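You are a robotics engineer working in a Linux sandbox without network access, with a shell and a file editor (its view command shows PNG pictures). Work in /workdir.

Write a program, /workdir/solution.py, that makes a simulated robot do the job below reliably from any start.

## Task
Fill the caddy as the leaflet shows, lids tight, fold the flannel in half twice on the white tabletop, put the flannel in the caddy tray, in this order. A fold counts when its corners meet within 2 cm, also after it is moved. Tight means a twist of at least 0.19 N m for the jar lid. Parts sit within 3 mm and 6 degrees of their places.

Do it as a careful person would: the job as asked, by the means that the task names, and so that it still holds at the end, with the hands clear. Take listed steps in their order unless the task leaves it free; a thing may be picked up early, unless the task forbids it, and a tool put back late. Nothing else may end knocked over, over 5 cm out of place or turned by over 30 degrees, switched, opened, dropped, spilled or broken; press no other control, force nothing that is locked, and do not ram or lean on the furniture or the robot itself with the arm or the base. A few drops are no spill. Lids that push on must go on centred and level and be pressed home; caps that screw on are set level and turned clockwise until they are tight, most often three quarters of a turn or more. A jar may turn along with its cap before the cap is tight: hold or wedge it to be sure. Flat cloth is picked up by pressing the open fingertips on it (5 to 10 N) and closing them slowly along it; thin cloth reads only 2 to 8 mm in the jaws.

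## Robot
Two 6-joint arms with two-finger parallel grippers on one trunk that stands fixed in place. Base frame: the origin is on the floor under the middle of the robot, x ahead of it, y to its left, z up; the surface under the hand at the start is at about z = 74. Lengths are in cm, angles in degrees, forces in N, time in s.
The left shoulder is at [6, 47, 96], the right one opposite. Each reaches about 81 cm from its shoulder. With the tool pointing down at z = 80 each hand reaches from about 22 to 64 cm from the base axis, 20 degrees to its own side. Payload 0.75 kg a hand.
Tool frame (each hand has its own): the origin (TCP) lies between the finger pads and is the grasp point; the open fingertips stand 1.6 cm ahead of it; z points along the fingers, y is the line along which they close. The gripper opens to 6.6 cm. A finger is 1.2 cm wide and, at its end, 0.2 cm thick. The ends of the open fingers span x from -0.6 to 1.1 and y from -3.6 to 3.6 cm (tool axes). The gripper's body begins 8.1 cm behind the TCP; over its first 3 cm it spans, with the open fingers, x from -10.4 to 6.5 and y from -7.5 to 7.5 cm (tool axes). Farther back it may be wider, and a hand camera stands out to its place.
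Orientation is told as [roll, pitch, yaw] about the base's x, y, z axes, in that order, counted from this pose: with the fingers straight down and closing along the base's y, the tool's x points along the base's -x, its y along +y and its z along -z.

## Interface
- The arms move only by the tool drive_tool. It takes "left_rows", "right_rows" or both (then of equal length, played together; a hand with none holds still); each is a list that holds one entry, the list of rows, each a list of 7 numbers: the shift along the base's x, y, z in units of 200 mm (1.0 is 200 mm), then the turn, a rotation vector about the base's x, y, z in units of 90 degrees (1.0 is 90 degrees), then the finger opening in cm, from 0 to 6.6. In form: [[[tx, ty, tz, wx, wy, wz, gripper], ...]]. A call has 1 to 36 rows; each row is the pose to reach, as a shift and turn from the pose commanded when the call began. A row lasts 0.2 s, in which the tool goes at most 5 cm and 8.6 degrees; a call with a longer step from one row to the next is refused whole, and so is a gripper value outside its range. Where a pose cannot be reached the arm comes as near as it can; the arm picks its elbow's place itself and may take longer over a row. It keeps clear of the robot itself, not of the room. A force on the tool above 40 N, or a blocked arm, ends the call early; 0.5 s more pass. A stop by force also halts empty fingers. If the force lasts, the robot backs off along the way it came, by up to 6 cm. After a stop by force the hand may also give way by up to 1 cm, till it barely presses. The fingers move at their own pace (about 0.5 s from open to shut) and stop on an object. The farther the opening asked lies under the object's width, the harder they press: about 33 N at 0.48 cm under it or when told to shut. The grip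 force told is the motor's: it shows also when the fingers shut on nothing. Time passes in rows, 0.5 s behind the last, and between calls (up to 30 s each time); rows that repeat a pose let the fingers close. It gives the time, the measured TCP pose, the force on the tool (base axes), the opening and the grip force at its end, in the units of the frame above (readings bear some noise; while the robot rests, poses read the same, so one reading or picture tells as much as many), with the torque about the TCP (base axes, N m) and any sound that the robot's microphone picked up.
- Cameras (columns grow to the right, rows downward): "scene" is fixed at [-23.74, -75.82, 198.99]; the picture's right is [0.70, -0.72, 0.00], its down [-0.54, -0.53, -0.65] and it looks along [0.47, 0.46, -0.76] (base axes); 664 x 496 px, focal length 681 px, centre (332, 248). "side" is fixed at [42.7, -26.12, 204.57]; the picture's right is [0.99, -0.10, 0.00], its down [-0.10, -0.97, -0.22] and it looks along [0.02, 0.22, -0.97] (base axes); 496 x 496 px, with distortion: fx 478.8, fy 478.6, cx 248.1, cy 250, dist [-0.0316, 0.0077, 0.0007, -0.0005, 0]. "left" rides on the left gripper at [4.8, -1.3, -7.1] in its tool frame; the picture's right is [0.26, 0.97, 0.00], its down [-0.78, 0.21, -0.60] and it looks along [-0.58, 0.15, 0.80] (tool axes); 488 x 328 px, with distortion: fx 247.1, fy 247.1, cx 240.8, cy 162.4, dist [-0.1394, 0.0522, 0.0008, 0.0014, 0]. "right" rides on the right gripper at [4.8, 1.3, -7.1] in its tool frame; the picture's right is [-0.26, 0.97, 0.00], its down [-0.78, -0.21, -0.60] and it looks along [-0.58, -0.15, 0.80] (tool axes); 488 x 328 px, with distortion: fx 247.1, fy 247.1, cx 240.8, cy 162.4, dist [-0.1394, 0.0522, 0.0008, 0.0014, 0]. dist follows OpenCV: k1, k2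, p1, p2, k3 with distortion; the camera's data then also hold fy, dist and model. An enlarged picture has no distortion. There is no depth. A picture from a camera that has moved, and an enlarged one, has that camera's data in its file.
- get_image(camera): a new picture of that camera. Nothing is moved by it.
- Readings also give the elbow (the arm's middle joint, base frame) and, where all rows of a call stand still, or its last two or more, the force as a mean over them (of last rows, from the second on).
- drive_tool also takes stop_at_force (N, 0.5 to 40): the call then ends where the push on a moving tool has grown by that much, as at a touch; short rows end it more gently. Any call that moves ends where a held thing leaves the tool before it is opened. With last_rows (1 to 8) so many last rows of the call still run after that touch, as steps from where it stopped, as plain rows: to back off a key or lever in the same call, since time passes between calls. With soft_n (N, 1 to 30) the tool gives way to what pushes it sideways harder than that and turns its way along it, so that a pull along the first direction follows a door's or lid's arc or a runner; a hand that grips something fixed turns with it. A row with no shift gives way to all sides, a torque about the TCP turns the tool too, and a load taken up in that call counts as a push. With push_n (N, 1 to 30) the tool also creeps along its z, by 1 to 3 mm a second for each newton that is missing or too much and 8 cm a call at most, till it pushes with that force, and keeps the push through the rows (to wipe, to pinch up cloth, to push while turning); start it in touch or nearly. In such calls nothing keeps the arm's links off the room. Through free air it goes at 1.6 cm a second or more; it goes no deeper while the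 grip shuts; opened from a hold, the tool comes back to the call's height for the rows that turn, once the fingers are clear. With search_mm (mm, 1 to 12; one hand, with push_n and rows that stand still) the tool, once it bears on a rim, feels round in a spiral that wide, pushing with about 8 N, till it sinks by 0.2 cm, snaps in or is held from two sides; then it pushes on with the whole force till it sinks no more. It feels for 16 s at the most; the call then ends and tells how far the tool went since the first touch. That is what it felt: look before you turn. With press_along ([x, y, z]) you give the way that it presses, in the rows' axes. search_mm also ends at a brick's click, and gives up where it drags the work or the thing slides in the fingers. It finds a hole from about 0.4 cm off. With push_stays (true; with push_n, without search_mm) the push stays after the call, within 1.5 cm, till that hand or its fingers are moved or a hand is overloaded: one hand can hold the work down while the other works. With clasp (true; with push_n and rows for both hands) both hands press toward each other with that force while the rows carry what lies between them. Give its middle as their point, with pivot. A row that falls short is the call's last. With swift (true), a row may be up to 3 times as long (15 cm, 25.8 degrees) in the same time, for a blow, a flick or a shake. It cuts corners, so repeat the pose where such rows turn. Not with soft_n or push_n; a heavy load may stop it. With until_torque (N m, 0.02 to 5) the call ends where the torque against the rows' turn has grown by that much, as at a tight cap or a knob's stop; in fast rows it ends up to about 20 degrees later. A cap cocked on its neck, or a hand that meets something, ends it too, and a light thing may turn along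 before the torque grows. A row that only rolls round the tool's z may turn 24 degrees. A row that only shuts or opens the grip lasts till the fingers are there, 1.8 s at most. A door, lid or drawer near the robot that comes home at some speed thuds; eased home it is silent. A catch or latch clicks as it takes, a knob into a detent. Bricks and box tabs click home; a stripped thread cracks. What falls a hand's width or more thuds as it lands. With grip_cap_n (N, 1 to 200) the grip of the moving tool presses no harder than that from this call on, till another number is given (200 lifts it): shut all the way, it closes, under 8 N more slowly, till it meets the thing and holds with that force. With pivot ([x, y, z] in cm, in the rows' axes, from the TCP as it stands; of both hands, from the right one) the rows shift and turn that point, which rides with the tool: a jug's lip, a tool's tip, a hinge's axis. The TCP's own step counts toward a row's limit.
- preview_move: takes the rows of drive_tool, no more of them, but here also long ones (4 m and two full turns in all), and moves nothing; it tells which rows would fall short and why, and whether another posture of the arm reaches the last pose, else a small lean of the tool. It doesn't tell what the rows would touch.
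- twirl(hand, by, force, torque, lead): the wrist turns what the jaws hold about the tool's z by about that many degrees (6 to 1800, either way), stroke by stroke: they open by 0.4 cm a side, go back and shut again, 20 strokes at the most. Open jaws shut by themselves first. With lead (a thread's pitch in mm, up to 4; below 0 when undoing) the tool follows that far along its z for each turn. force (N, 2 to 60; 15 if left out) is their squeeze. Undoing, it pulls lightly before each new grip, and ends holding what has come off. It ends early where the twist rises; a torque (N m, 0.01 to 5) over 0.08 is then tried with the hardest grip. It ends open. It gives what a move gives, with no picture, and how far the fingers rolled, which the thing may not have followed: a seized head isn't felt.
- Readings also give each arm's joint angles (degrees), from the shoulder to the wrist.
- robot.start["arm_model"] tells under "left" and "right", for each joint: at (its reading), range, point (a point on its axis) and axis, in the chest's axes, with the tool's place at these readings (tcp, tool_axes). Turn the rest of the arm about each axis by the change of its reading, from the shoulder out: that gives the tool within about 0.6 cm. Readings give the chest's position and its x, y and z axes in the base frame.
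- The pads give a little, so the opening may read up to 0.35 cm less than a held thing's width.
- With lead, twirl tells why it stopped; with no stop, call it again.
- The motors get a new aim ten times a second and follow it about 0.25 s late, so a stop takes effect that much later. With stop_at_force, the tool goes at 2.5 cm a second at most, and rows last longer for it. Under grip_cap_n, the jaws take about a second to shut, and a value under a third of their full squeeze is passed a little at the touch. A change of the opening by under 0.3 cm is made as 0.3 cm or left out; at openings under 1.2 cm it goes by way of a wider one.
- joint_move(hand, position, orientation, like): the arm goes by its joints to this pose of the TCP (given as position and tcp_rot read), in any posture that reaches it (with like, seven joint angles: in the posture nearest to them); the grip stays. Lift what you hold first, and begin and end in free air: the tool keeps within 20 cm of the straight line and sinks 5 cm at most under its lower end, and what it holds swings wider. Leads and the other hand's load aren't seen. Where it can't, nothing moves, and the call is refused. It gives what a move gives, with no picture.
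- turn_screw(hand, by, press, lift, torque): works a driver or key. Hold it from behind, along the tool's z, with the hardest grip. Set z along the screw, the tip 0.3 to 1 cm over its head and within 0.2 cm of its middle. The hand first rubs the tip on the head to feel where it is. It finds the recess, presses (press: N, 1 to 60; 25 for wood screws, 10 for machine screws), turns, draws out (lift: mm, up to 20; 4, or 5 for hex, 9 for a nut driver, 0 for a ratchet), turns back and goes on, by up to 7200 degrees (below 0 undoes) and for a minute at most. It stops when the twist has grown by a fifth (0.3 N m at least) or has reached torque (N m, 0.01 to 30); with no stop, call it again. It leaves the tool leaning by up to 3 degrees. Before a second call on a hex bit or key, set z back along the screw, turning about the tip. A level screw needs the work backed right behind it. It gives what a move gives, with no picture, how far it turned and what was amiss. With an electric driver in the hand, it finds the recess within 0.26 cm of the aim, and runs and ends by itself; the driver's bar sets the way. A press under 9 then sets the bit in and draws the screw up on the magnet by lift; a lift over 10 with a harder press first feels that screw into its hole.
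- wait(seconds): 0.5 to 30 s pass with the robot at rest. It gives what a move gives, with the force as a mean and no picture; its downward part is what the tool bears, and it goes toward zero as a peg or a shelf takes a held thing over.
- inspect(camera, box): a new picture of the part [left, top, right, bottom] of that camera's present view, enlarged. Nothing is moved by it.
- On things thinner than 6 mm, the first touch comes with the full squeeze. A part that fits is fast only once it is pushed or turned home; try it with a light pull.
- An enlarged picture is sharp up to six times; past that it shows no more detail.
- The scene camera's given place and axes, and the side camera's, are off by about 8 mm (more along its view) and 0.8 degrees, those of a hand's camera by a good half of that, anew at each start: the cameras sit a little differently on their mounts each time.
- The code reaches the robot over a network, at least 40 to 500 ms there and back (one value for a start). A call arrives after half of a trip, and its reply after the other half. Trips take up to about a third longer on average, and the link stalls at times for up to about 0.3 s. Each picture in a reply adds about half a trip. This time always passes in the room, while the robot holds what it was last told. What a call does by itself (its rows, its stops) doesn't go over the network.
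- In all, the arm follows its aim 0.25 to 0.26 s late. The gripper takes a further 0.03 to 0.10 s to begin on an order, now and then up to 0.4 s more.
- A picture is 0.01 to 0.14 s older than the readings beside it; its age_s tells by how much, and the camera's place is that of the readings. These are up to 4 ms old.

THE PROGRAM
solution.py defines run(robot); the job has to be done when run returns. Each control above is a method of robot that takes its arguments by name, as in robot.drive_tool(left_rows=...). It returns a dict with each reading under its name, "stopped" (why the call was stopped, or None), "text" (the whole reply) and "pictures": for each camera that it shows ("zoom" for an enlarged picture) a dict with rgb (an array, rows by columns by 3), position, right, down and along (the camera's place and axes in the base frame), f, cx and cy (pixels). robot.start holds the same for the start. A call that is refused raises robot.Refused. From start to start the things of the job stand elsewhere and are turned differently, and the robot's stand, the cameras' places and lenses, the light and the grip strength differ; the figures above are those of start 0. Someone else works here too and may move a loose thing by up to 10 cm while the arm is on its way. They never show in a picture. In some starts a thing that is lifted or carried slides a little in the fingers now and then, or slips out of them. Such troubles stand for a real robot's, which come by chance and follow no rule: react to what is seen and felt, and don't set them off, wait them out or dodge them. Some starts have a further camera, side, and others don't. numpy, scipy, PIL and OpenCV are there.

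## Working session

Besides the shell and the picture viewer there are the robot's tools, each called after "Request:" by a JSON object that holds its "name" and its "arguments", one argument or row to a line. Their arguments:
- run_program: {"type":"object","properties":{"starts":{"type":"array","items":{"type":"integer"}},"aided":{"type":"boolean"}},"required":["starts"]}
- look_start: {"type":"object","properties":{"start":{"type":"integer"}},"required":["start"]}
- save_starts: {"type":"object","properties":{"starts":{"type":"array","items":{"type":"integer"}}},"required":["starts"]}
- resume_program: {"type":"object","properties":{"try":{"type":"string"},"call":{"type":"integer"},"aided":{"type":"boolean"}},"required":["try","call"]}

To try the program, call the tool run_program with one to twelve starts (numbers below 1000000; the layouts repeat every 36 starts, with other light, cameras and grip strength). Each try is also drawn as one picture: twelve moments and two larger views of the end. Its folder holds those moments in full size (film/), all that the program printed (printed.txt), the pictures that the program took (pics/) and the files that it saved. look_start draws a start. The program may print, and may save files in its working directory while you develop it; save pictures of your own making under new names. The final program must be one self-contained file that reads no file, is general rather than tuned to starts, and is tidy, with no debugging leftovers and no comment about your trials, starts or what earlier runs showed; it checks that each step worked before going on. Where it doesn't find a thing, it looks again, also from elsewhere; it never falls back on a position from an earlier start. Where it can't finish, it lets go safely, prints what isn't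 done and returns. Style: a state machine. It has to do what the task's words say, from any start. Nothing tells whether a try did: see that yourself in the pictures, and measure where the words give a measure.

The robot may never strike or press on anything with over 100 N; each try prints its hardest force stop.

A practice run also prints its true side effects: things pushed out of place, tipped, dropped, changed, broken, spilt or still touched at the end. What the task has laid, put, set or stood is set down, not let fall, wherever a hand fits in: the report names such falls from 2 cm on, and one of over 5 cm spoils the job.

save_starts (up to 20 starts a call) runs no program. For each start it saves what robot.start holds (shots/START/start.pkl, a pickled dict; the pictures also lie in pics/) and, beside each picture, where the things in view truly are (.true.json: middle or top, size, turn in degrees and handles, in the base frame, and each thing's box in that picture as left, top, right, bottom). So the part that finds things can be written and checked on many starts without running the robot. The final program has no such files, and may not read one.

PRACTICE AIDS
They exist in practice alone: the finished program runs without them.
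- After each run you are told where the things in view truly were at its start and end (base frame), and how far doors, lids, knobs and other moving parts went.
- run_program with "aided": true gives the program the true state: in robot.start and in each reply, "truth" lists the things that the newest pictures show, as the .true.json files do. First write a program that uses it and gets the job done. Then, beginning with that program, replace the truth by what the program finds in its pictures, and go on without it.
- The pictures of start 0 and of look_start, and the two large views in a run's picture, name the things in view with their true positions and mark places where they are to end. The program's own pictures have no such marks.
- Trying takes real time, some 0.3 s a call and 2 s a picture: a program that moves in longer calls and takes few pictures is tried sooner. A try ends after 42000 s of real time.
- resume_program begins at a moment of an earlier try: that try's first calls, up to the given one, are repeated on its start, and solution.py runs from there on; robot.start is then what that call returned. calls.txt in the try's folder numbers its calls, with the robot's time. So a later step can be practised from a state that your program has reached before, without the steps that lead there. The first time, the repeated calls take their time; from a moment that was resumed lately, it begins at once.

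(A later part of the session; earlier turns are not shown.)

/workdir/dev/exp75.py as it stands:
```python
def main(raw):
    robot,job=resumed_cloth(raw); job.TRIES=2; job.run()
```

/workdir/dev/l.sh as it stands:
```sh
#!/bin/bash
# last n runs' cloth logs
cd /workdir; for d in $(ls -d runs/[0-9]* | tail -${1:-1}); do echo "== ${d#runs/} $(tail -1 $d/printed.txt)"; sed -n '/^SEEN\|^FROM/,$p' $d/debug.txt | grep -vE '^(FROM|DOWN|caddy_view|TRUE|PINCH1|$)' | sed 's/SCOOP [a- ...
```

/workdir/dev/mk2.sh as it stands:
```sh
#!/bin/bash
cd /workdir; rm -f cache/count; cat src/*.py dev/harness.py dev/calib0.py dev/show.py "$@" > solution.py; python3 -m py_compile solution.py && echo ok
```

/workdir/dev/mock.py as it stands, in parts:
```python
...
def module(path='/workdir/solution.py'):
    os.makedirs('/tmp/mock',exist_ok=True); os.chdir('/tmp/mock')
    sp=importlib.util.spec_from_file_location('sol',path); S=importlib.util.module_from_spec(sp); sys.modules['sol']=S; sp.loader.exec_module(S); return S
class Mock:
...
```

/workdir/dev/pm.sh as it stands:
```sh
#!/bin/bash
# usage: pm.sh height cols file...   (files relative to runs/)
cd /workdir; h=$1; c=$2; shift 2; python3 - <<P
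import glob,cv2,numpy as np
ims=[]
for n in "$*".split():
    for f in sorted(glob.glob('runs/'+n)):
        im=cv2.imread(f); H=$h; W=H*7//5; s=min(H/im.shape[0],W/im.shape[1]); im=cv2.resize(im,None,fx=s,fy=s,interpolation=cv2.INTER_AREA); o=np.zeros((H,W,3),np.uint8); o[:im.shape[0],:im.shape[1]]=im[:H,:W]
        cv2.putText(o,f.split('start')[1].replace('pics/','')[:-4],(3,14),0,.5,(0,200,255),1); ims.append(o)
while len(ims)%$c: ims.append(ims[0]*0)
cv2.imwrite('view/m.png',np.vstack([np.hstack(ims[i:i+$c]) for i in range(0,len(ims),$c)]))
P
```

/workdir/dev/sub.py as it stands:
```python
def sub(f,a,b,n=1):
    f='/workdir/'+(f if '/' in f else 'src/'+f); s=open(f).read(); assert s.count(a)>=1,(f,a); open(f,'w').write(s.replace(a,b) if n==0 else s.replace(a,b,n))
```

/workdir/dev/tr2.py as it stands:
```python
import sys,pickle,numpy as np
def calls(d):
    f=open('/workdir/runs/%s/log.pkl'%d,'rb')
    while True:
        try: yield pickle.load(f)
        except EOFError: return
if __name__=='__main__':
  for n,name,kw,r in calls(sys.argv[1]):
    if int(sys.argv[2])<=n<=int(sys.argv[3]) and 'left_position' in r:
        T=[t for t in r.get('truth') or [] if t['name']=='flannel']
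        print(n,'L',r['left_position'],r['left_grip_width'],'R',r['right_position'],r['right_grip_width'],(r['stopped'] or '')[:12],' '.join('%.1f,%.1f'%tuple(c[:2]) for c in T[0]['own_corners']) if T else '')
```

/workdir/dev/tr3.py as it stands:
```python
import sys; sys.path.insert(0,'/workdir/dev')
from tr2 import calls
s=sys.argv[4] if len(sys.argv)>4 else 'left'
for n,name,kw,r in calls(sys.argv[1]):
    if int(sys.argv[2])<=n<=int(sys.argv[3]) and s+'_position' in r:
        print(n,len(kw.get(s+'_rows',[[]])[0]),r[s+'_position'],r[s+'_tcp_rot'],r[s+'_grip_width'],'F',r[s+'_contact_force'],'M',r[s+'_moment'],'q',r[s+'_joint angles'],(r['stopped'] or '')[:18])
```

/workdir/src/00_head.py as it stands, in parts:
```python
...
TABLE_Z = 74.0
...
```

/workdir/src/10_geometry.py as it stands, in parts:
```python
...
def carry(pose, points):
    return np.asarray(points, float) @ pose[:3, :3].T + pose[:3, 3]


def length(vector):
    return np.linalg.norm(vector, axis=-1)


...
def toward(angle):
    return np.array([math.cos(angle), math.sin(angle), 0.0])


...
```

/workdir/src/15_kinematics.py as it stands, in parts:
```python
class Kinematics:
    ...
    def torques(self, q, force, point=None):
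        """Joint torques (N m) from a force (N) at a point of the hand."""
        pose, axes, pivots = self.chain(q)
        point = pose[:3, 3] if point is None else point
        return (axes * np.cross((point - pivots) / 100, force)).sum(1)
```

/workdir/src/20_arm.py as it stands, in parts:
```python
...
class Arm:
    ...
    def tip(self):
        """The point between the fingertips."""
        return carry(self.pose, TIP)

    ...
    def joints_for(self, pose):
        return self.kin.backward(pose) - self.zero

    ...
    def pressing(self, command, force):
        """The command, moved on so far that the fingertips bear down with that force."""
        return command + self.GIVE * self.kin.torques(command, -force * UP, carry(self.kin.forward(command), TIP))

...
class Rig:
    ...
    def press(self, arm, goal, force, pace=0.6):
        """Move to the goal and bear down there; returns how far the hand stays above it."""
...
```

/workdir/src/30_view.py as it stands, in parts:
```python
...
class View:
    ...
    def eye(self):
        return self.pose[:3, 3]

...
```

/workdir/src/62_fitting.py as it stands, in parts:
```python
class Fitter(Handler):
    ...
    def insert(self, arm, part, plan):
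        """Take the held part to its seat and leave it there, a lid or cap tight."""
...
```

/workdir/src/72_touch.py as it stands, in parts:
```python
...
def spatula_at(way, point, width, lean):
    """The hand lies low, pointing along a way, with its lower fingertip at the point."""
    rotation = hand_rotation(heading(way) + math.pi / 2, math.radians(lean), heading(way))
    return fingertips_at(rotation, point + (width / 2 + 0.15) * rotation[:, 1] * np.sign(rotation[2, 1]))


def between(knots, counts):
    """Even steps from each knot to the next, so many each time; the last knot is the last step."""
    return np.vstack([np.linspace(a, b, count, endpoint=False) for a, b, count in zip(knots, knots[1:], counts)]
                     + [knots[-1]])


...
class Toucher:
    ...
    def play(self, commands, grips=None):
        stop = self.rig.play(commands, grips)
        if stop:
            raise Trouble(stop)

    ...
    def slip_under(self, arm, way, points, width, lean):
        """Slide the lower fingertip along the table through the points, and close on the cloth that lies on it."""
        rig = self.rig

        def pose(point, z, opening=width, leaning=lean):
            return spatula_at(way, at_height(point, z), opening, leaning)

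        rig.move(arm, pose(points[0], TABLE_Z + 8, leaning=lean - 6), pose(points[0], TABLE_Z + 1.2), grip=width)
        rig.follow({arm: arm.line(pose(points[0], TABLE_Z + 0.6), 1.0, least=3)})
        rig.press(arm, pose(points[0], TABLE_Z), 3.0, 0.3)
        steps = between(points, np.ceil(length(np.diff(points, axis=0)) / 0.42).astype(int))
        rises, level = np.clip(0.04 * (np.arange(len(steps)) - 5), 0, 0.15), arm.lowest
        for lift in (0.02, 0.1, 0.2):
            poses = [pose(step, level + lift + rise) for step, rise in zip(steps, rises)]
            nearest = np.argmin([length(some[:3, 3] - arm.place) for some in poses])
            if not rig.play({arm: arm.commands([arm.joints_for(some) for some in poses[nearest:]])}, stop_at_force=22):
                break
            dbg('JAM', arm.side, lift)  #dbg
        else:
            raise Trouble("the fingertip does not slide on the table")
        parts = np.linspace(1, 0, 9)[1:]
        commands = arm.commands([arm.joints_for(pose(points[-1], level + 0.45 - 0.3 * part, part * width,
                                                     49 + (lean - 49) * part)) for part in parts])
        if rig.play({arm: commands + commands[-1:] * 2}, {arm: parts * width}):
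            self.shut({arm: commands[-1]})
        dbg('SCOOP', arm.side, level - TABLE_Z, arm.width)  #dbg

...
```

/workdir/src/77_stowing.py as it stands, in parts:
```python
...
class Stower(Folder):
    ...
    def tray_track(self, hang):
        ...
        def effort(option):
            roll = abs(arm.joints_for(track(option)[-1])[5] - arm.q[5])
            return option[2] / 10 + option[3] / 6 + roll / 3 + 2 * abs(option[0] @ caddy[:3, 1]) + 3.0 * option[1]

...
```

```bash
cd /workdir && python3 - <<'EOF'
import sys; sys.path.insert(0,'dev')
from sub import sub
sub('72_touch.py','''        rig.press(arm, pose(points[0], TABLE_Z), 3.0, 0.3)
        steps = between(points, np.ceil(length(np.diff(points, axis=0)) / 0.42).astype(int))
        rises, level = np.clip(0.04 * (np.arange(len(steps)) - 5), 0, 0.15), arm.lowest
        for lift in (0.02, 0.1, 0.2):
            poses = [pose(step, level + lift + rise) for step, rise in zip(steps, rises)]
            nearest = np.argmin([length(some[:3, 3] - arm.place) for some in poses])
            if not rig.play({arm: arm.commands([arm.joints_for(some) for some in poses[nearest:]])}, stop_at_force=22):
                break
''','''        rig.press(arm, pose(points[0], TABLE_Z - 0.15), 4.0, 0.3)
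        level = arm.lowest
        steps = between(points, np.ceil(length(np.diff(points, axis=0)) / 0.42).astype(int))
        for lift in (0.0, 0.12, 0.25):
            poses = [pose(step, level + lift) for step in steps]
            nearest = np.argmin([length(some[:3, 3] - arm.place) for some in poses])
            commands = arm.commands([arm.joints_for(some) for some in poses[nearest:]])
            if not rig.play({arm: [arm.pressing(command, 1.5) for command in commands]}, stop_at_force=22):
                break
''')
sub('77_stowing.py',"+ 3.0 * option[1]","+ 2.5 * option[1]")
EOF
dev/mk2.sh dev/rs.py dev/exp75.py
```

```text
ok
```

Request:
{"name": "resume_program", "arguments": {
  "try": "102_start7",
  "call": 517,
  "aided": true
}}

```text
start 7: the program ran to its end; ended at 908 s after 36 calls; force stops 0; side effects: none; picture: runs/107_start7/film.png
truly, at the start (base frame, cm): caddy middle [45.3, -28.9, 75.5], turned -8.0 degrees; soaking jar middle [57.2, 28.4, 76.8], turned -20.0 degrees; ring sieve middle [40.3, 46.4, 76.3], turned 124.0 degrees; silver wash bottle middle [48.5, 54.2, 78.5], turned 147.0 degrees; eye loupe middle [35.8, 21.9, 76.2], turned -58.0 degrees; ring brush middle [29.2, 34.6, 78.5], turned -107.0 degrees; jar lid middle [43.2, 29.1, 74.7], turned 175.0 degrees; bottle cap middle [31.4, 28.0, 75.0], turned 62.0 degrees; flannel middle [49.9, 5.5, 74.2], its own corners [[34.3, 19.0, 74.1], [35.9, -9.5, 74.3], [65.5, -8.1, 74.1], [64.0, 20.5, 74.1]], 96% lying open; white tabletop top [56.2, 7.5, 74.0], turned -90.0 degrees; caddy tray top [45.9, -24.3, 74.8], turned -8.0 degrees
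truly, at the end (base frame, cm): caddy middle [45.3, -28.9, 75.5], turned -8.0 degrees; soaking jar middle [37.6, -37.9, 77.6], turned 144.0 degrees; silver wash bottle middle [44.5, -40.9, 79.3], turned 117.0 degrees; eye loupe middle [51.1, -41.7, 77.0], turned -55.0 degrees; ring brush middle [48.3, -36.4, 79.3], turned 28.0 degrees; jar lid middle [37.6, -37.9, 80.0], turned -125.0 degrees; bottle cap middle [44.5, -40.9, 83.4], turned 55.0 degrees; flannel middle [45.2, -24.5, 75.2], its own corners [[51.4, -32.3, 74.9], [49.4, -32.7, 75.7], [49.7, -32.5, 75.2], [52.8, -32.0, 74.9]], 28% lying open; white tabletop top [56.2, 7.5, 74.0], turned -90.0 degrees; caddy tray top [45.9, -24.3, 74.8], turned -8.0 degrees
done
```

Request:
{"name": "resume_program", "arguments": {
  "try": "102_start10",
  "call": 513,
  "aided": true
}}

```text
start 10: the program ran to its end; ended at 974 s after 40 calls; force stops 0; side effects: none; picture: runs/108_start10/film.png
truly, at the start (base frame, cm): caddy middle [38.7, -30.5, 75.5], turned -14.0 degrees; soaking jar middle [33.0, 36.6, 76.8], turned 60.0 degrees; ring sieve middle [40.9, 34.5, 76.3], turned 175.0 degrees; silver wash bottle middle [54.9, 27.6, 78.5], turned 88.0 degrees; eye loupe middle [36.2, 23.9, 76.2], turned 107.0 degrees; ring brush middle [39.6, 40.6, 78.5], turned -98.0 degrees; jar lid middle [48.7, 43.5, 74.7], turned 162.0 degrees; bottle cap middle [29.2, 25.9, 75.0], turned 165.0 degrees; flannel middle [48.2, 4.5, 74.2], its own corners [[31.9, 17.2, 74.1], [34.9, -11.2, 74.3], [64.5, -8.3, 74.1], [61.6, 20.2, 74.1]], 96% lying open; white tabletop top [56.2, 7.5, 74.0], turned -90.0 degrees; caddy tray top [39.8, -26.1, 74.8], turned -14.0 degrees
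truly, at the end (base frame, cm): caddy middle [38.7, -30.5, 75.5], turned -14.0 degrees; soaking jar middle [30.0, -38.7, 77.6], turned 131.0 degrees; ring sieve middle [30.0, -38.6, 77.5], turned -106.0 degrees; silver wash bottle middle [36.6, -42.3, 79.3], turned 15.0 degrees; eye loupe middle [43.1, -43.9, 77.0], turned 106.0 degrees; ring brush middle [40.9, -38.2, 79.3], turned 4.0 degrees; jar lid middle [30.0, -38.7, 80.0], turned -175.0 degrees; bottle cap middle [36.6, -42.3, 83.4], turned -97.0 degrees; flannel middle [48.7, 3.0, 74.2], its own corners [[64.0, -2.6, 74.1], [34.7, -5.2, 74.1], [34.8, -5.6, 74.3], [64.1, -3.0, 74.3]], 51% lying open; white tabletop top [56.2, 7.5, 74.0], turned -90.0 degrees; caddy tray top [39.8, -26.0, 74.8], turned -14.0 degrees; leaflet middle [77.3, -9.2, 87.3], turned -90.0 degrees
fold_twice: the fingers do not hold the flannel as meant
fold_twice: the fingers do not hold the flannel as meant
not done:
```

Request:
{"name": "resume_program", "arguments": {
  "try": "102_start6",
  "call": 448,
  "aided": true
}}

```text
start 6: the program ran to its end; ended at 1034 s after 88 calls; force stops 0; side effects: none; picture: runs/109_start6/film.png
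truly, at the start (base frame, cm): caddy middle [42.5, -29.1, 75.5], turned -158.0 degrees; soaking jar middle [27.5, -2.1, 76.8], turned 59.0 degrees; ring sieve middle [37.2, 32.2, 76.3], turned 65.0 degrees; silver wash bottle middle [30.6, 27.2, 78.5], turned -51.0 degrees; eye loupe middle [57.7, 35.3, 76.2], turned 28.0 degrees; ring brush middle [27.8, 36.9, 78.5], turned -74.0 degrees; jar lid middle [34.7, 47.0, 74.7], turned -92.0 degrees; bottle cap middle [46.4, 26.8, 75.0], turned 111.0 degrees; flannel middle [49.7, 6.1, 74.2], its own corners [[33.7, 19.2, 74.1], [36.1, -9.3, 74.3], [65.7, -7.1, 74.1], [63.4, 21.5, 74.1]], 97% lying open; white tabletop top [56.2, 7.5, 74.0], turned -90.0 degrees; caddy tray top [44.2, -33.4, 74.8], turned -158.0 degrees
truly, at the end (base frame, cm): caddy middle [42.5, -29.1, 75.5], turned -158.0 degrees; soaking jar middle [44.7, -17.4, 77.6], turned -107.0 degrees; ring sieve middle [44.7, -17.5, 77.5], turned -177.0 degrees; silver wash bottle middle [37.3, -18.2, 79.3], turned -103.0 degrees; eye loupe middle [31.2, -20.7, 77.0], turned -77.0 degrees; ring brush middle [36.2, -24.1, 79.3], turned 173.0 degrees; jar lid middle [44.7, -17.4, 80.0], turned -17.0 degrees; bottle cap middle [37.3, -18.2, 83.4], turned -132.0 degrees; flannel middle [43.0, 3.4, 74.6], its own corners [[50.8, -0.9, 74.1], [50.6, -3.5, 74.7], [51.4, -3.0, 74.3], [51.0, -1.1, 74.3]], 27% lying open; white tabletop top [56.2, 7.5, 74.0], turned -90.0 degrees; caddy tray top [44.2, -33.4, 74.8], turned -158.0 degrees; leaflet middle [76.6, -12.1, 87.3], turned -93.0 degrees
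fold_twice: the fingers do not hold the flannel as meant
stow: a hand is out of reach
stow: a hand is out of reach
not done:
```

```bash
cd /workdir; W=420 dev/l.sh 3
```

```text
== 107_start7 done
SEEN 3 2 [42.4 4.2 8. ] [15.2 14.7 14.5 14.6] [1. 0.6 0.6 1. ] true spread 0.93 x [0.2 0.2 0.1 -0.4] y [-0.1 0.2 -0.1 0.1]
 | scoop 0.34 pushed 2.2 2.5 2.3 1.8 | hang 10.5 true 12.2 13.0 16.0 15.2TRAY [-1. -0.] (-1, 10, 0)
TRAY [-1. -0.] (-1, 10, 0) | tray SPREAD 2.76 along 8.6 8.8 10.5 9.2 side 7.6 7.4 6.8 7.1 z 3.7
SEEN 24 2 [51. -24.3 -8.1] [14.4 16.4 15.6 15.7] [1. 0.9 1. 1. ] true spread 2.76 x [1.2 -0. -0.7 -0.5] y [0.5 0.1 -0.4 -0.2]
DRAG [50.96 -24.34 -8.06] [46.44 -23.89 -7.35] [(-25, 0, 1.0)]
SEEN 36 2 [46.3 -24. -8.7] [14.6 16. 15.2 14.8] [1. 0.9 0.9 1. ] true spread 3.56 x [-1.4 -1.1 0.6 1.9] y [-0.5 -0.3 0.2 0.7]
== 108_start10 not done: 
SEEN 5 1 [48.5 4.6 -88.7] [29.5 14.9 29.8 14.7] [0.9 1. 0.9 0.4] true gaps [0.4 0.5]
F2JAM left 0.0
 | grip 0.00 Q 0.5 -1.0
TROUBLE 14 fold_twice the fingers do not hold the flannel as meant 
SEEN 26 1 [48.6 4.2 -87.5] [29.8 14.8 29.2 14.8] [1. 1. 1. 1.] true gaps [0.4 0.4]
F2JAM left 0.0
 | grip 0.00 Q 0.4 -0.8
TROUBLE 35 fold_twice the fingers do not hold the flannel as meant 
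== 109_start6 not done: 
SEEN 5 1 [48.8 5.3 -90.6] [29.9 14.9 29.5 14.8] [0.9 1. 0.8 0.4] true gaps [0.5 0.5]
F2JAM left 0.0
 | grip 0.00 Q 0.4 -0.8
TROUBLE 14 fold_twice the fingers do not hold the flannel as meant 
SEEN 26 1 [48.8 5. -88.5] [30. 14.8 29.4 14.9] [1. 1. 1. 1.] true gaps [0.5 0.6]
F2JAM left 0.0
 | grip 0.16 Q 0.5 -2.0 | ramp 0.16 Q 0.2 -1.6 | clamp 0.20 Q-tip -2.3 -4.5 1.1 d 0.0 -0.1 0.4 | back E 50.0 -1.6 | seen err -0.5 -0.2 yaw 10 | laid Q-tip 1.2 -4.0 2.6 Emoved 0.6 0.5 | end SPREAD 2.68 Q-E 0.1 -2.2 0.3 Emoved 0.9 0.6
SEEN 59 2 [42.9 4. 10.7] [15.1 12.6 17.2 16.3] [1. 0.5 0.4 0.7] true spread 2.68 x [-0.6 0.3 0.2 0.1] y [-1.3 -0.9 1. 1.2]
SEEN 63 2 [42.9 4. 10.6] [15.1 12. 17.9 16.8] [1. 1. 0.4 0.8] true spread 2.68 x [-0.6 0.3 0.2 0.1] y [-1.3 -0.9 1. 1.2]
TROUBLE 69 stow a hand is out of reach 
SEEN 77 2 [42.8 4. 10.4] [15. 12.8 17.4 16. ] [1. 0.6 0.4 0.8] true spread 2.68 x [-0.6 0.3 0.2 0.1] y [-1.3 -0.9 1. 1.2]
TROUBLE 83 stow a hand is out of reach 
```

```bash
cd /workdir && cat > dev/tc1.py <<'EOF'
import sys; sys.path.insert(0,'/workdir/dev')
from mock import *
S=module(); m=Mock(S); L,R=m.rig.arms
def C(arm,pose):
    q=arm.joints_for(pose); tip=S.carry(pose,S.TIP); tip[2]=74; J=np.array([arm.kin.torques(q,e,tip) for e in np.eye(3)])
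    return 100*J@np.diag(arm.GIVE)@J.T,np.degrees(q).round()
for arm,pts,heads in((L,[(36,9,74),(36,14,74),(40,12,74)],(-120,-105,-90,-75,-60)),(R,[(35,3,74)],(0,15))):
  for p in pts:
    for h in heads:
      for lean,w in((58,5),):
        c,q=C(arm,S.spatula_at(S.toward(np.radians(h)),np.array(p,float),w,lean))
        r=lambda a:c[2]@S.toward(np.radians(h+a))/c[2,2]
        print(arm.side,p,h,q,'Czz %.3f'%c[2,2],'ratio by slide angle -60..60',np.round([r(a) for a in(-60,-45,-30,0,30,45,60)],2))
EOF
python3 dev/tc1.py;  python3 dev/tr3.py 109_start6 9 14 | cut -c1-100; dev/pm.sh 300 3 '107_start7/scoop.jpg' '107_start7/hang.jpg' '109_start6/grip.jpg'
```

```text
left (36, 9, 74) -120 [-31.  49.  93. -70.  65.  47.] Czz 0.079 ratio by slide angle -60..60 [-0.28 -0.16 -0.03  0.22  0.41  0.47  0.49]
left (36, 9, 74) -105 [-32.  44. 105. -86.  54.  53.] Czz 0.081 ratio by slide angle -60..60 [-0.19 -0.05  0.09  0.34  0.5   0.53  0.53]
left (36, 9, 74) -90 [ -35.   41.  114. -108.   47.   62.] Czz 0.086 ratio by slide angle -60..60 [-0.06  0.09  0.24  0.48  0.58  0.58  0.54]
left (36, 9, 74) -75 [ -40.   38.  122. -134.   43.   73.] Czz 0.092 ratio by slide angle -60..60 [0.09 0.25 0.4  0.59 0.63 0.59 0.5 ]
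left (36, 9, 74) -60 [ -47.   37.  126. -164.   41.   84.] Czz 0.097 ratio by slide angle -60..60 [0.25 0.4  0.53 0.66 0.62 0.54 0.41]
left (36, 14, 74) -120 [-26.  46. 100. -67.  66.  52.] Czz 0.068 ratio by slide angle -60..60 [-0.29 -0.18 -0.05  0.21  0.41  0.47  0.5 ]
left (36, 14, 74) -105 [-26.  42. 111. -83.  57.  58.] Czz 0.070 ratio by slide angle -60..60 [-0.22 -0.08  0.06  0.33  0.51  0.55  0.55]
left (36, 14, 74) -90 [ -28.   39.  121. -104.   50.   66.] Czz 0.074 ratio by slide angle -60..60 [-0.11  0.05  0.21  0.47  0.61  0.61  0.58]
left (36, 14, 74) -75 [ -33.   36.  128. -129.   47.   76.] Czz 0.079 ratio by slide angle -60..60 [0.03 0.21 0.37 0.6  0.68 0.64 0.57]
left (36, 14, 74) -60 [ -40.   35.  133. -157.   47.   85.] Czz 0.084 ratio by slide angle -60..60 [0.21 0.38 0.52 0.69 0.68 0.6  0.48]
left (40, 12, 74) -120 [-26.  51.  87. -65.  69.  45.] Czz 0.080 ratio by slide angle -60..60 [-0.3  -0.19 -0.07  0.17  0.37  0.44  0.47]
left (40, 12, 74) -105 [-26.  46. 100. -79.  58.  49.] Czz 0.081 ratio by slide angle -60..60 [-0.23 -0.1   0.03  0.29  0.46  0.51  0.52]
left (40, 12, 74) -90 [-28.  42. 110. -98.  49.  57.] Czz 0.085 ratio by slide angle -60..60 [-0.12  0.03  0.18  0.42  0.55  0.56  0.53]
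left (40, 12, 74) -75 [ -32.   39.  118. -123.   43.   68.] Czz 0.091 ratio by slide angle -60..60 [0.03 0.19 0.33 0.55 0.62 0.59 0.52]
left (40, 12, 74) -60 [ -39.   38.  124. -152.   41.   80.] Czz 0.097 ratio by slide angle -60..60 [0.19 0.35 0.48 0.64 0.63 0.56 0.45]
right (35, 3, 74) 0 [ 76.  58.  73. -71.  60.  31.] Czz 0.110 ratio by slide angle -60..60 [-0.21 -0.1   0.01  0.24  0.4   0.44  0.45]
right (35, 3, 74) 15 [ 74.  52.  86. -87.  47.  38.] Czz 0.112 ratio by slide angle -60..60 [-0.11  0.01  0.13  0.34  0.46  0.47  0.45]
9 3 [36.22, 14.21, 77.48] [-57.8, -2.7, -1.2] 5.03 F [-4.8, 2.3, 4.4] M [0.24, -0.04, 0.0] q [27.8, 
10 5 [36.3, 14.28, 77.07] [-58.6, -2.4, -0.8] 4.91 F [-8.9, 9.2, 15.7] M [0.25, 0.11, 0.11] q [27.5,
11 11 [37.03, 13.37, 77.13] [-58.2, -2.4, 0.7] 4.99 F [4.5, -3.1, -1.5] M [0.2, -0.02, 0.08] q [28.8
12 9 [36.34, 10.14, 77.74] [-58.4, -3.0, -1.1] 5.03 F [-4.6, 4.5, 5.2] M [-0.21, 0.03, -0.18] q [33.
13 10 [36.39, 11.23, 76.35] [-49.5, -3.1, -1.9] 0.0 F [-1.6, 0.7, -0.3] M [-0.19, 0.13, -0.05] q [34
```

View /workdir/view/m.png

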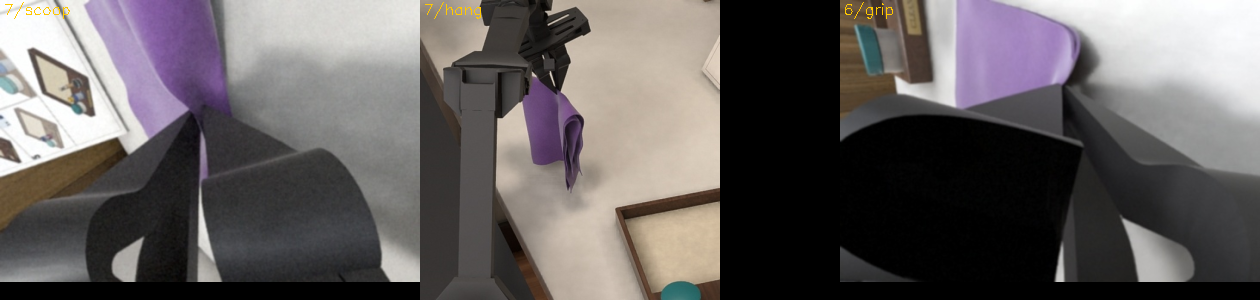

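```bash
cd /workdir && wc -l src/*.py && cat src/72_touch.py
```

```text
    16 src/00_head.py
    92 src/10_geometry.py
    48 src/15_kinematics.py
   245 src/20_arm.py
   225 src/30_view.py
   109 src/35_caddy.py
   123 src/37_parts.py
   121 src/40_eyes.py
   107 src/50_bench.py
   117 src/55_scout.py
   165 src/60_handling.py
   127 src/62_fitting.py
    95 src/70_outline.py
   235 src/72_touch.py
   178 src/75_folding.py
   101 src/77_stowing.py
   169 src/90_job.py
  2273 total
# ---------------------------------------------------------------- fingertips on cloth

def fingertips_at(rotation, point):
    return frame(rotation, point - rotation @ TIP)


def resting_at(rotation, point):
    """The hand's pose with the lower edge of its fingertips on the point's level."""
    return fingertips_at(rotation, point + 0.6 * abs(rotation[2, 0]) * UP)


def spatula_at(way, point, width, lean):
    """The hand lies low, pointing along a way, with its lower fingertip at the point."""
    rotation = hand_rotation(heading(way) + math.pi / 2, math.radians(lean), heading(way))
    return fingertips_at(rotation, point + (width / 2 + 0.15) * rotation[:, 1] * np.sign(rotation[2, 1]))


def between(knots, counts):
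    """Even steps from each knot to the next, so many each time; the last knot is the last step."""
    return np.vstack([np.linspace(a, b, count, endpoint=False) for a, b, count in zip(knots, knots[1:], counts)]
                     + [knots[-1]])


def lay_track(rotation, end, way, knots, counts):
    """Poses that lay hanging cloth along a way, so many from each knot (distance before the end, height, lean) on."""
    return [fingertips_at(turn(np.cross(-way, UP) * math.radians(lean)) @ rotation, end - before * way + height * UP)
            for before, height, lean in between(knots, counts)]


class Toucher:
    """Finds the flannel, and lands on it, drags, pinches and lays it."""

    MARGINS = ((36, 1.5), (30, 0.8), (20, 0.3))

    def __init__(self, rig, eyes, bench, scout):
        self.rig, self.eyes, self.bench, self.scout = rig, eyes, bench, scout

    def border_from_above(self, places, level):
        points = [np.zeros((0, 3))]
        for x, y in places:
            arms = self.rig.arms if y > -6 else self.rig.arms[::-1]
            view = self.scout.overlook(arms[0], x, y, 30.0) or self.scout.overlook(arms[1], x, y, 30.0)
            if view:
                points.append(cloth_border(view, level))
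        return np.vstack(points)

    def find(self, expected, level=TABLE_Z + 0.2):
        """The flannel's outline; it is looked for where it is expected, then all over the table."""
        guess, seen = expected, 0.0
        for attempt in range(4):
            (x, y), reach = guess.middle[:2], np.ptp(guess.corners[:, 0]) / 2
            places = [(x - 1, y)] if reach < 10 and not attempt else [(x - 0.7 * reach, y), (x + 0.55 * reach, y)]
            points = self.border_from_above(places, level)
            if len(points) < 60 or attempt == 2:
                points = self.border_from_above([(30, 12), (43, 12), (55, 12), (40, 38), (42, -22)], level)
            if len(points) >= 60:
                corners, seen = fit_sides(box_around(points, expected.forward), points)
                guess = Outline(corners)
                spy_outline(self, guess, seen, points)  #dbg
                if seen.min() > 0.3 and seen.mean() > 0.68 and guess.sides.min() > 0.4 * SHEET:
                    return guess
        raise Trouble("the flannel's outline is not in sight")

    def look_down(self, arm, outline, sides, depth=SHEET):
        """The outline, corrected by what the hand's camera shows of these sides, within that depth of the first."""
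        points = cloth_border(self.eyes.look(arm.side), outline.corners[0, 2])
        points = points[(points - outline.spot(sides[0], 0.0)) @ outline.inward(sides[0]) < depth]
        corners, seen = fit_sides(outline.corners, points, (3.5, 2.0, 0.8, 0.4))
        dbg('DOWN', arm.side, seen, length(corners - outline.corners))  #dbg
        if seen[list(sides)].min() < 0.06:
            raise Trouble("the flannel is not where it was")
        return Outline(corners)

    def fits(self, poses, cloth, elbow, gap):
        """Whether the hands reach their poses ({arm: poses}), and they and the cloth's points keep clear of things."""
        obstacles, to_caddy = self.bench.obstacles(), inverse(self.eyes.caddy)
        return (all((np.abs(carry(to_caddy, point)[:2]) - CADDY_HALF).max() > gap / 2 for point in cloth)
                and all(arm.reaches(pose, elbow, 125.0) for arm in poses for pose in poses[arm])
                and all(hand_gap(carry(inverse(pose), obstacles), 6.0) > gap
                        and self.bench.room_gap(pose) > -4 * (pose[0, 3] > 45) for arm in poses for pose in poses[arm]))

    def first_fit(self, options, demands, purpose, margins=MARGINS):
        """The first option with room for the hands and the cloth; demands(option) gives their poses and points."""
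        for elbow, gap in margins:
            for option in options:
                if self.fits(*demands(option), elbow, gap):
                    return option
        raise Trouble(f"there is no room to {purpose}")

    def come_over(self, goals, grip=None):
        """Bring the hands to poses above the flannel, passing over the caddy's things."""
        rig = self.rig
        if len(goals) == 1:
            self.scout.park(rig.other(*goals))
        low = {arm: shifted(arm.pose, (Scout.TRAVEL_Z - arm.place[2]) * UP) for arm in goals
               if arm.place[2] < Scout.TRAVEL_Z - 1}
        if low:
            rig.move_all(low)
        rig.move_all({arm: shifted(pose, max(Scout.TRAVEL_Z - pose[2, 3], 0) * UP) for arm, pose in goals.items()},
                     4.0, grip)

    def land(self, places, width, force, pulls=None):
        """Set the open fingertips down at their places ({arm: (rotation, point)}) and bear on them.

        Returns the commands that keep up the force, and the points touched.
        """
        rig = self.rig
        poses = {arm: resting_at(*place) for arm, place in places.items()}
        rig.move_all({arm: shifted(pose, 2.5 * UP) for arm, pose in poses.items()}, grip=width)
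        rig.move_all({arm: shifted(pose, 0.9 * UP) for arm, pose in poses.items()}, 1.0)
        for height in (0.8, 0.7, 0.6):
            if max(length((arm.place - pose[:3, 3])[:2]) for arm, pose in poses.items()) > 0.07:
                rig.follow({arm: arm.line(shifted(pose, height * UP), 1.0, least=3) for arm, pose in poses.items()})
        paths = {arm: arm.line(pose, 0.3, least=3) for arm, pose in poses.items()}
        down = {arm: arm.commands(path) for arm, path in paths.items()}
        self.play({arm: rows + [arm.pressing(rows[-1], f) for f in (2, 4, 5)] for arm, rows in down.items()})
        touched, commands = {}, {}
        for arm, (rotation, point) in places.items():
            point = at_height(point, arm.lowest)
            touched[arm] = point + (pulls[arm] if pulls else 0)
            here, there = (arm.joints_for(resting_at(rotation, p)) for p in (point, touched[arm]))
            middle, half = arm.slack(here)
            base = here + middle + half * np.sign(paths[arm][-1] - paths[arm][0])
            commands[arm] = [arm.pressing(base + (there - here) * part, f)
                             for part, f in ((0.5, 5), (1, 5), (1, (5 + force) / 2), (1, force))]
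        self.play(commands)
        return {arm: rows[-1] for arm, rows in commands.items()}, touched

    def play(self, commands, grips=None):
        stop = self.rig.play(commands, grips)
        if stop:
            raise Trouble(stop)

    def shut(self, hold, rows=2):
        """Close the fingers slowly, each step taking that many rows, while the arms keep their commands."""
        for _ in range(4):
            widths = {arm: np.append(np.repeat(np.arange(min(arm.grip, arm.width + 0.1) - 0.33, 0.2, -0.33), rows),
                                     [0.0] * 3) for arm in hold}
            count = max(len(some) for some in widths.values())
            if not self.rig.play({arm: [hold[arm]] * count for arm in hold}, widths):
                return

    def rise(self, hold, height):
        """Ease the force off and lift the hands straight up."""
        paths = {arm: arm.commands(arm.line(shifted(arm.pose, (height + 0.1) * UP), max(0.4, height / 4), least=3))
                 for arm in hold}
        self.play({arm: list(np.linspace(hold[arm], path[0], 4)[1:-1]) + path for arm, path in paths.items()})

    def slip_under(self, arm, way, points, width, lean):
        """Slide the lower fingertip along the table through the points, and close on the cloth that lies on it."""
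        rig = self.rig

        def pose(point, z, opening=width, leaning=lean):
            return spatula_at(way, at_height(point, z), opening, leaning)

        rig.move(arm, pose(points[0], TABLE_Z + 8, leaning=lean - 6), pose(points[0], TABLE_Z + 1.2), grip=width)
        rig.follow({arm: arm.line(pose(points[0], TABLE_Z + 0.6), 1.0, least=3)})
        rig.press(arm, pose(points[0], TABLE_Z - 0.15), 4.0, 0.3)
        level = arm.lowest
        steps = between(points, np.ceil(length(np.diff(points, axis=0)) / 0.42).astype(int))
        for lift in (0.0, 0.12, 0.25):
            poses = [pose(step, level + lift) for step in steps]
            nearest = np.argmin([length(some[:3, 3] - arm.place) for some in poses])
            commands = arm.commands([arm.joints_for(some) for some in poses[nearest:]])
            if not rig.play({arm: [arm.pressing(command, 1.5) for command in commands]}, stop_at_force=22):
                break
            dbg('JAM', arm.side, lift)  #dbg
        else:
            raise Trouble("the fingertip does not slide on the table")
        parts = np.linspace(1, 0, 9)[1:]
        commands = arm.commands([arm.joints_for(pose(points[-1], level + 0.45 - 0.3 * part, part * width,
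                                                     49 + (lean - 49) * part)) for part in parts])
        if rig.play({arm: commands + commands[-1:] * 2}, {arm: parts * width}):
            self.shut({arm: commands[-1]})
        dbg('SCOOP', arm.side, level - TABLE_Z, arm.width)  #dbg

    def drag(self, outline, goal, hands, width, stretch=0.0):
        """Slide the flannel to a goal; hands: {arm: (x, y, yaw, lean)} in the flannel's own axes."""
        begin, end = table_values(outline.pose), table_values(goal.pose)
        end[2] = begin[2] + math.degrees(wrap(math.radians(end[2] - begin[2])))

        def track(arm, option, count, level=outline.corners[0, 2]):
            (x, y, yaw, lean), (twist, more, share) = hands[arm], option
            rotation = hand_rotation(math.radians(yaw + twist), math.radians(lean + more))
            return [table_pose(*(begin + (end - begin) * part))
                    @ resting_at(rotation, np.array([x, share * y + np.sign(y) * stretch * part, level - TABLE_Z]))
                    for part in np.linspace(0, 1, count)]

        def effort(option):
            return abs(option[0]) / 30 + option[1] / 10 + 6 * (1 - option[2])

        options = list(itertools.product((0, -25, 25, -50, 50, -90, 90), (0, 10, 20, 30), (1.0, 0.65)))
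        tracks = [{option: track(arm, option, 5) for option in options} for arm in hands]
        usable = [[option for option in options if self.fits({arm: some[option]}, [], *self.MARGINS[-1])]
                  for arm, some in zip(hands, tracks)]
        choices = ([some[option] for some, option in zip(tracks, choice)] + [choice] for choice in
                   sorted(itertools.product(*usable), key=lambda choice: sum(map(effort, choice))))
        choices = [choice for choice in itertools.islice(choices, 400) if len(hands) == 1 or all(
            hand_gap(carry(inverse(one) @ other, HAND_SKIN), width) > 1.0 for one, other in zip(*choice[:2]))]
        chosen = dict(zip(hands, self.first_fit(choices, lambda choice: (dict(zip(hands, choice)), []),
                                                "drag the flannel")[-1]))
        dbg('DRAG', begin, end, list(chosen.values()))  #dbg
        first = {arm: track(arm, option, 1)[0] for arm, option in chosen.items()}
        self.come_over(first, width)
        _, touched = self.land({arm: (pose[:3, :3], at_height(carry(pose, TIP), outline.corners[0, 2]))
                                for arm, pose in first.items()}, width, 5.0)
        count = 8 + int(length(end[:2] - begin[:2]) / 1.5 + abs(end[2] - begin[2]) / 7)
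        commands = {arm: [arm.pressing(command, 4.5) for command in
                          arm.commands([arm.joints_for(pose) for pose in track(arm, option, count, touched[arm][2])])]
                    for arm, option in chosen.items()}
        self.play(commands)
        self.rise({arm: rows[-1] for arm, rows in commands.items()}, 4.0)

    def lay(self, tracks, way):
        """Lay what hangs from the hands along their tracks, open the fingers and lift them off."""
        rig = self.rig
        rig.move_all({arm: shifted(track[0], 3 * UP) for arm, track in tracks.items()}, 1.5)
        rig.follow({arm: arm.line(track[0], 1.5) + [arm.joints_for(pose) for pose in track]
                    for arm, track in tracks.items()})
        widths = [1, 2, 3, 4, 5, 6, 6]
        rig.play({arm: arm.commands([arm.joints_for(shifted(track[-1], width * (0.1 * UP + 0.35 * way)))
                                     for width in widths]) for arm, track in tracks.items()},
                 dict.fromkeys(tracks, widths))
        rig.move_all({arm: shifted(arm.pose, 7 * UP + 1.5 * way) for arm in tracks}, 1.5)

    def put_down(self):
        """Lower cloth that is still in the fingers onto what lies below, and let go."""
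        holding = [arm for arm in self.rig.arms if arm.grip < 0.5]
        if holding:
            over_caddy = min((np.abs(carry(inverse(self.eyes.caddy), arm.tip)[:2]) - CADDY_HALF).max()
                             for arm in holding) < 8
            drop = max(min(arm.tip[2] for arm in holding) - TABLE_Z - (4.0 if over_caddy else 1.0), 0)
            self.rig.play({arm: arm.commands(arm.line(shifted(arm.pose, -drop * UP), 1.2)) for arm in holding},
                          stop_at_force=15)
            self.rig.play({arm: [arm.q + arm.lag] * 5 for arm in holding}, dict.fromkeys(holding, [1, 2, 3, 4, 5]))
```

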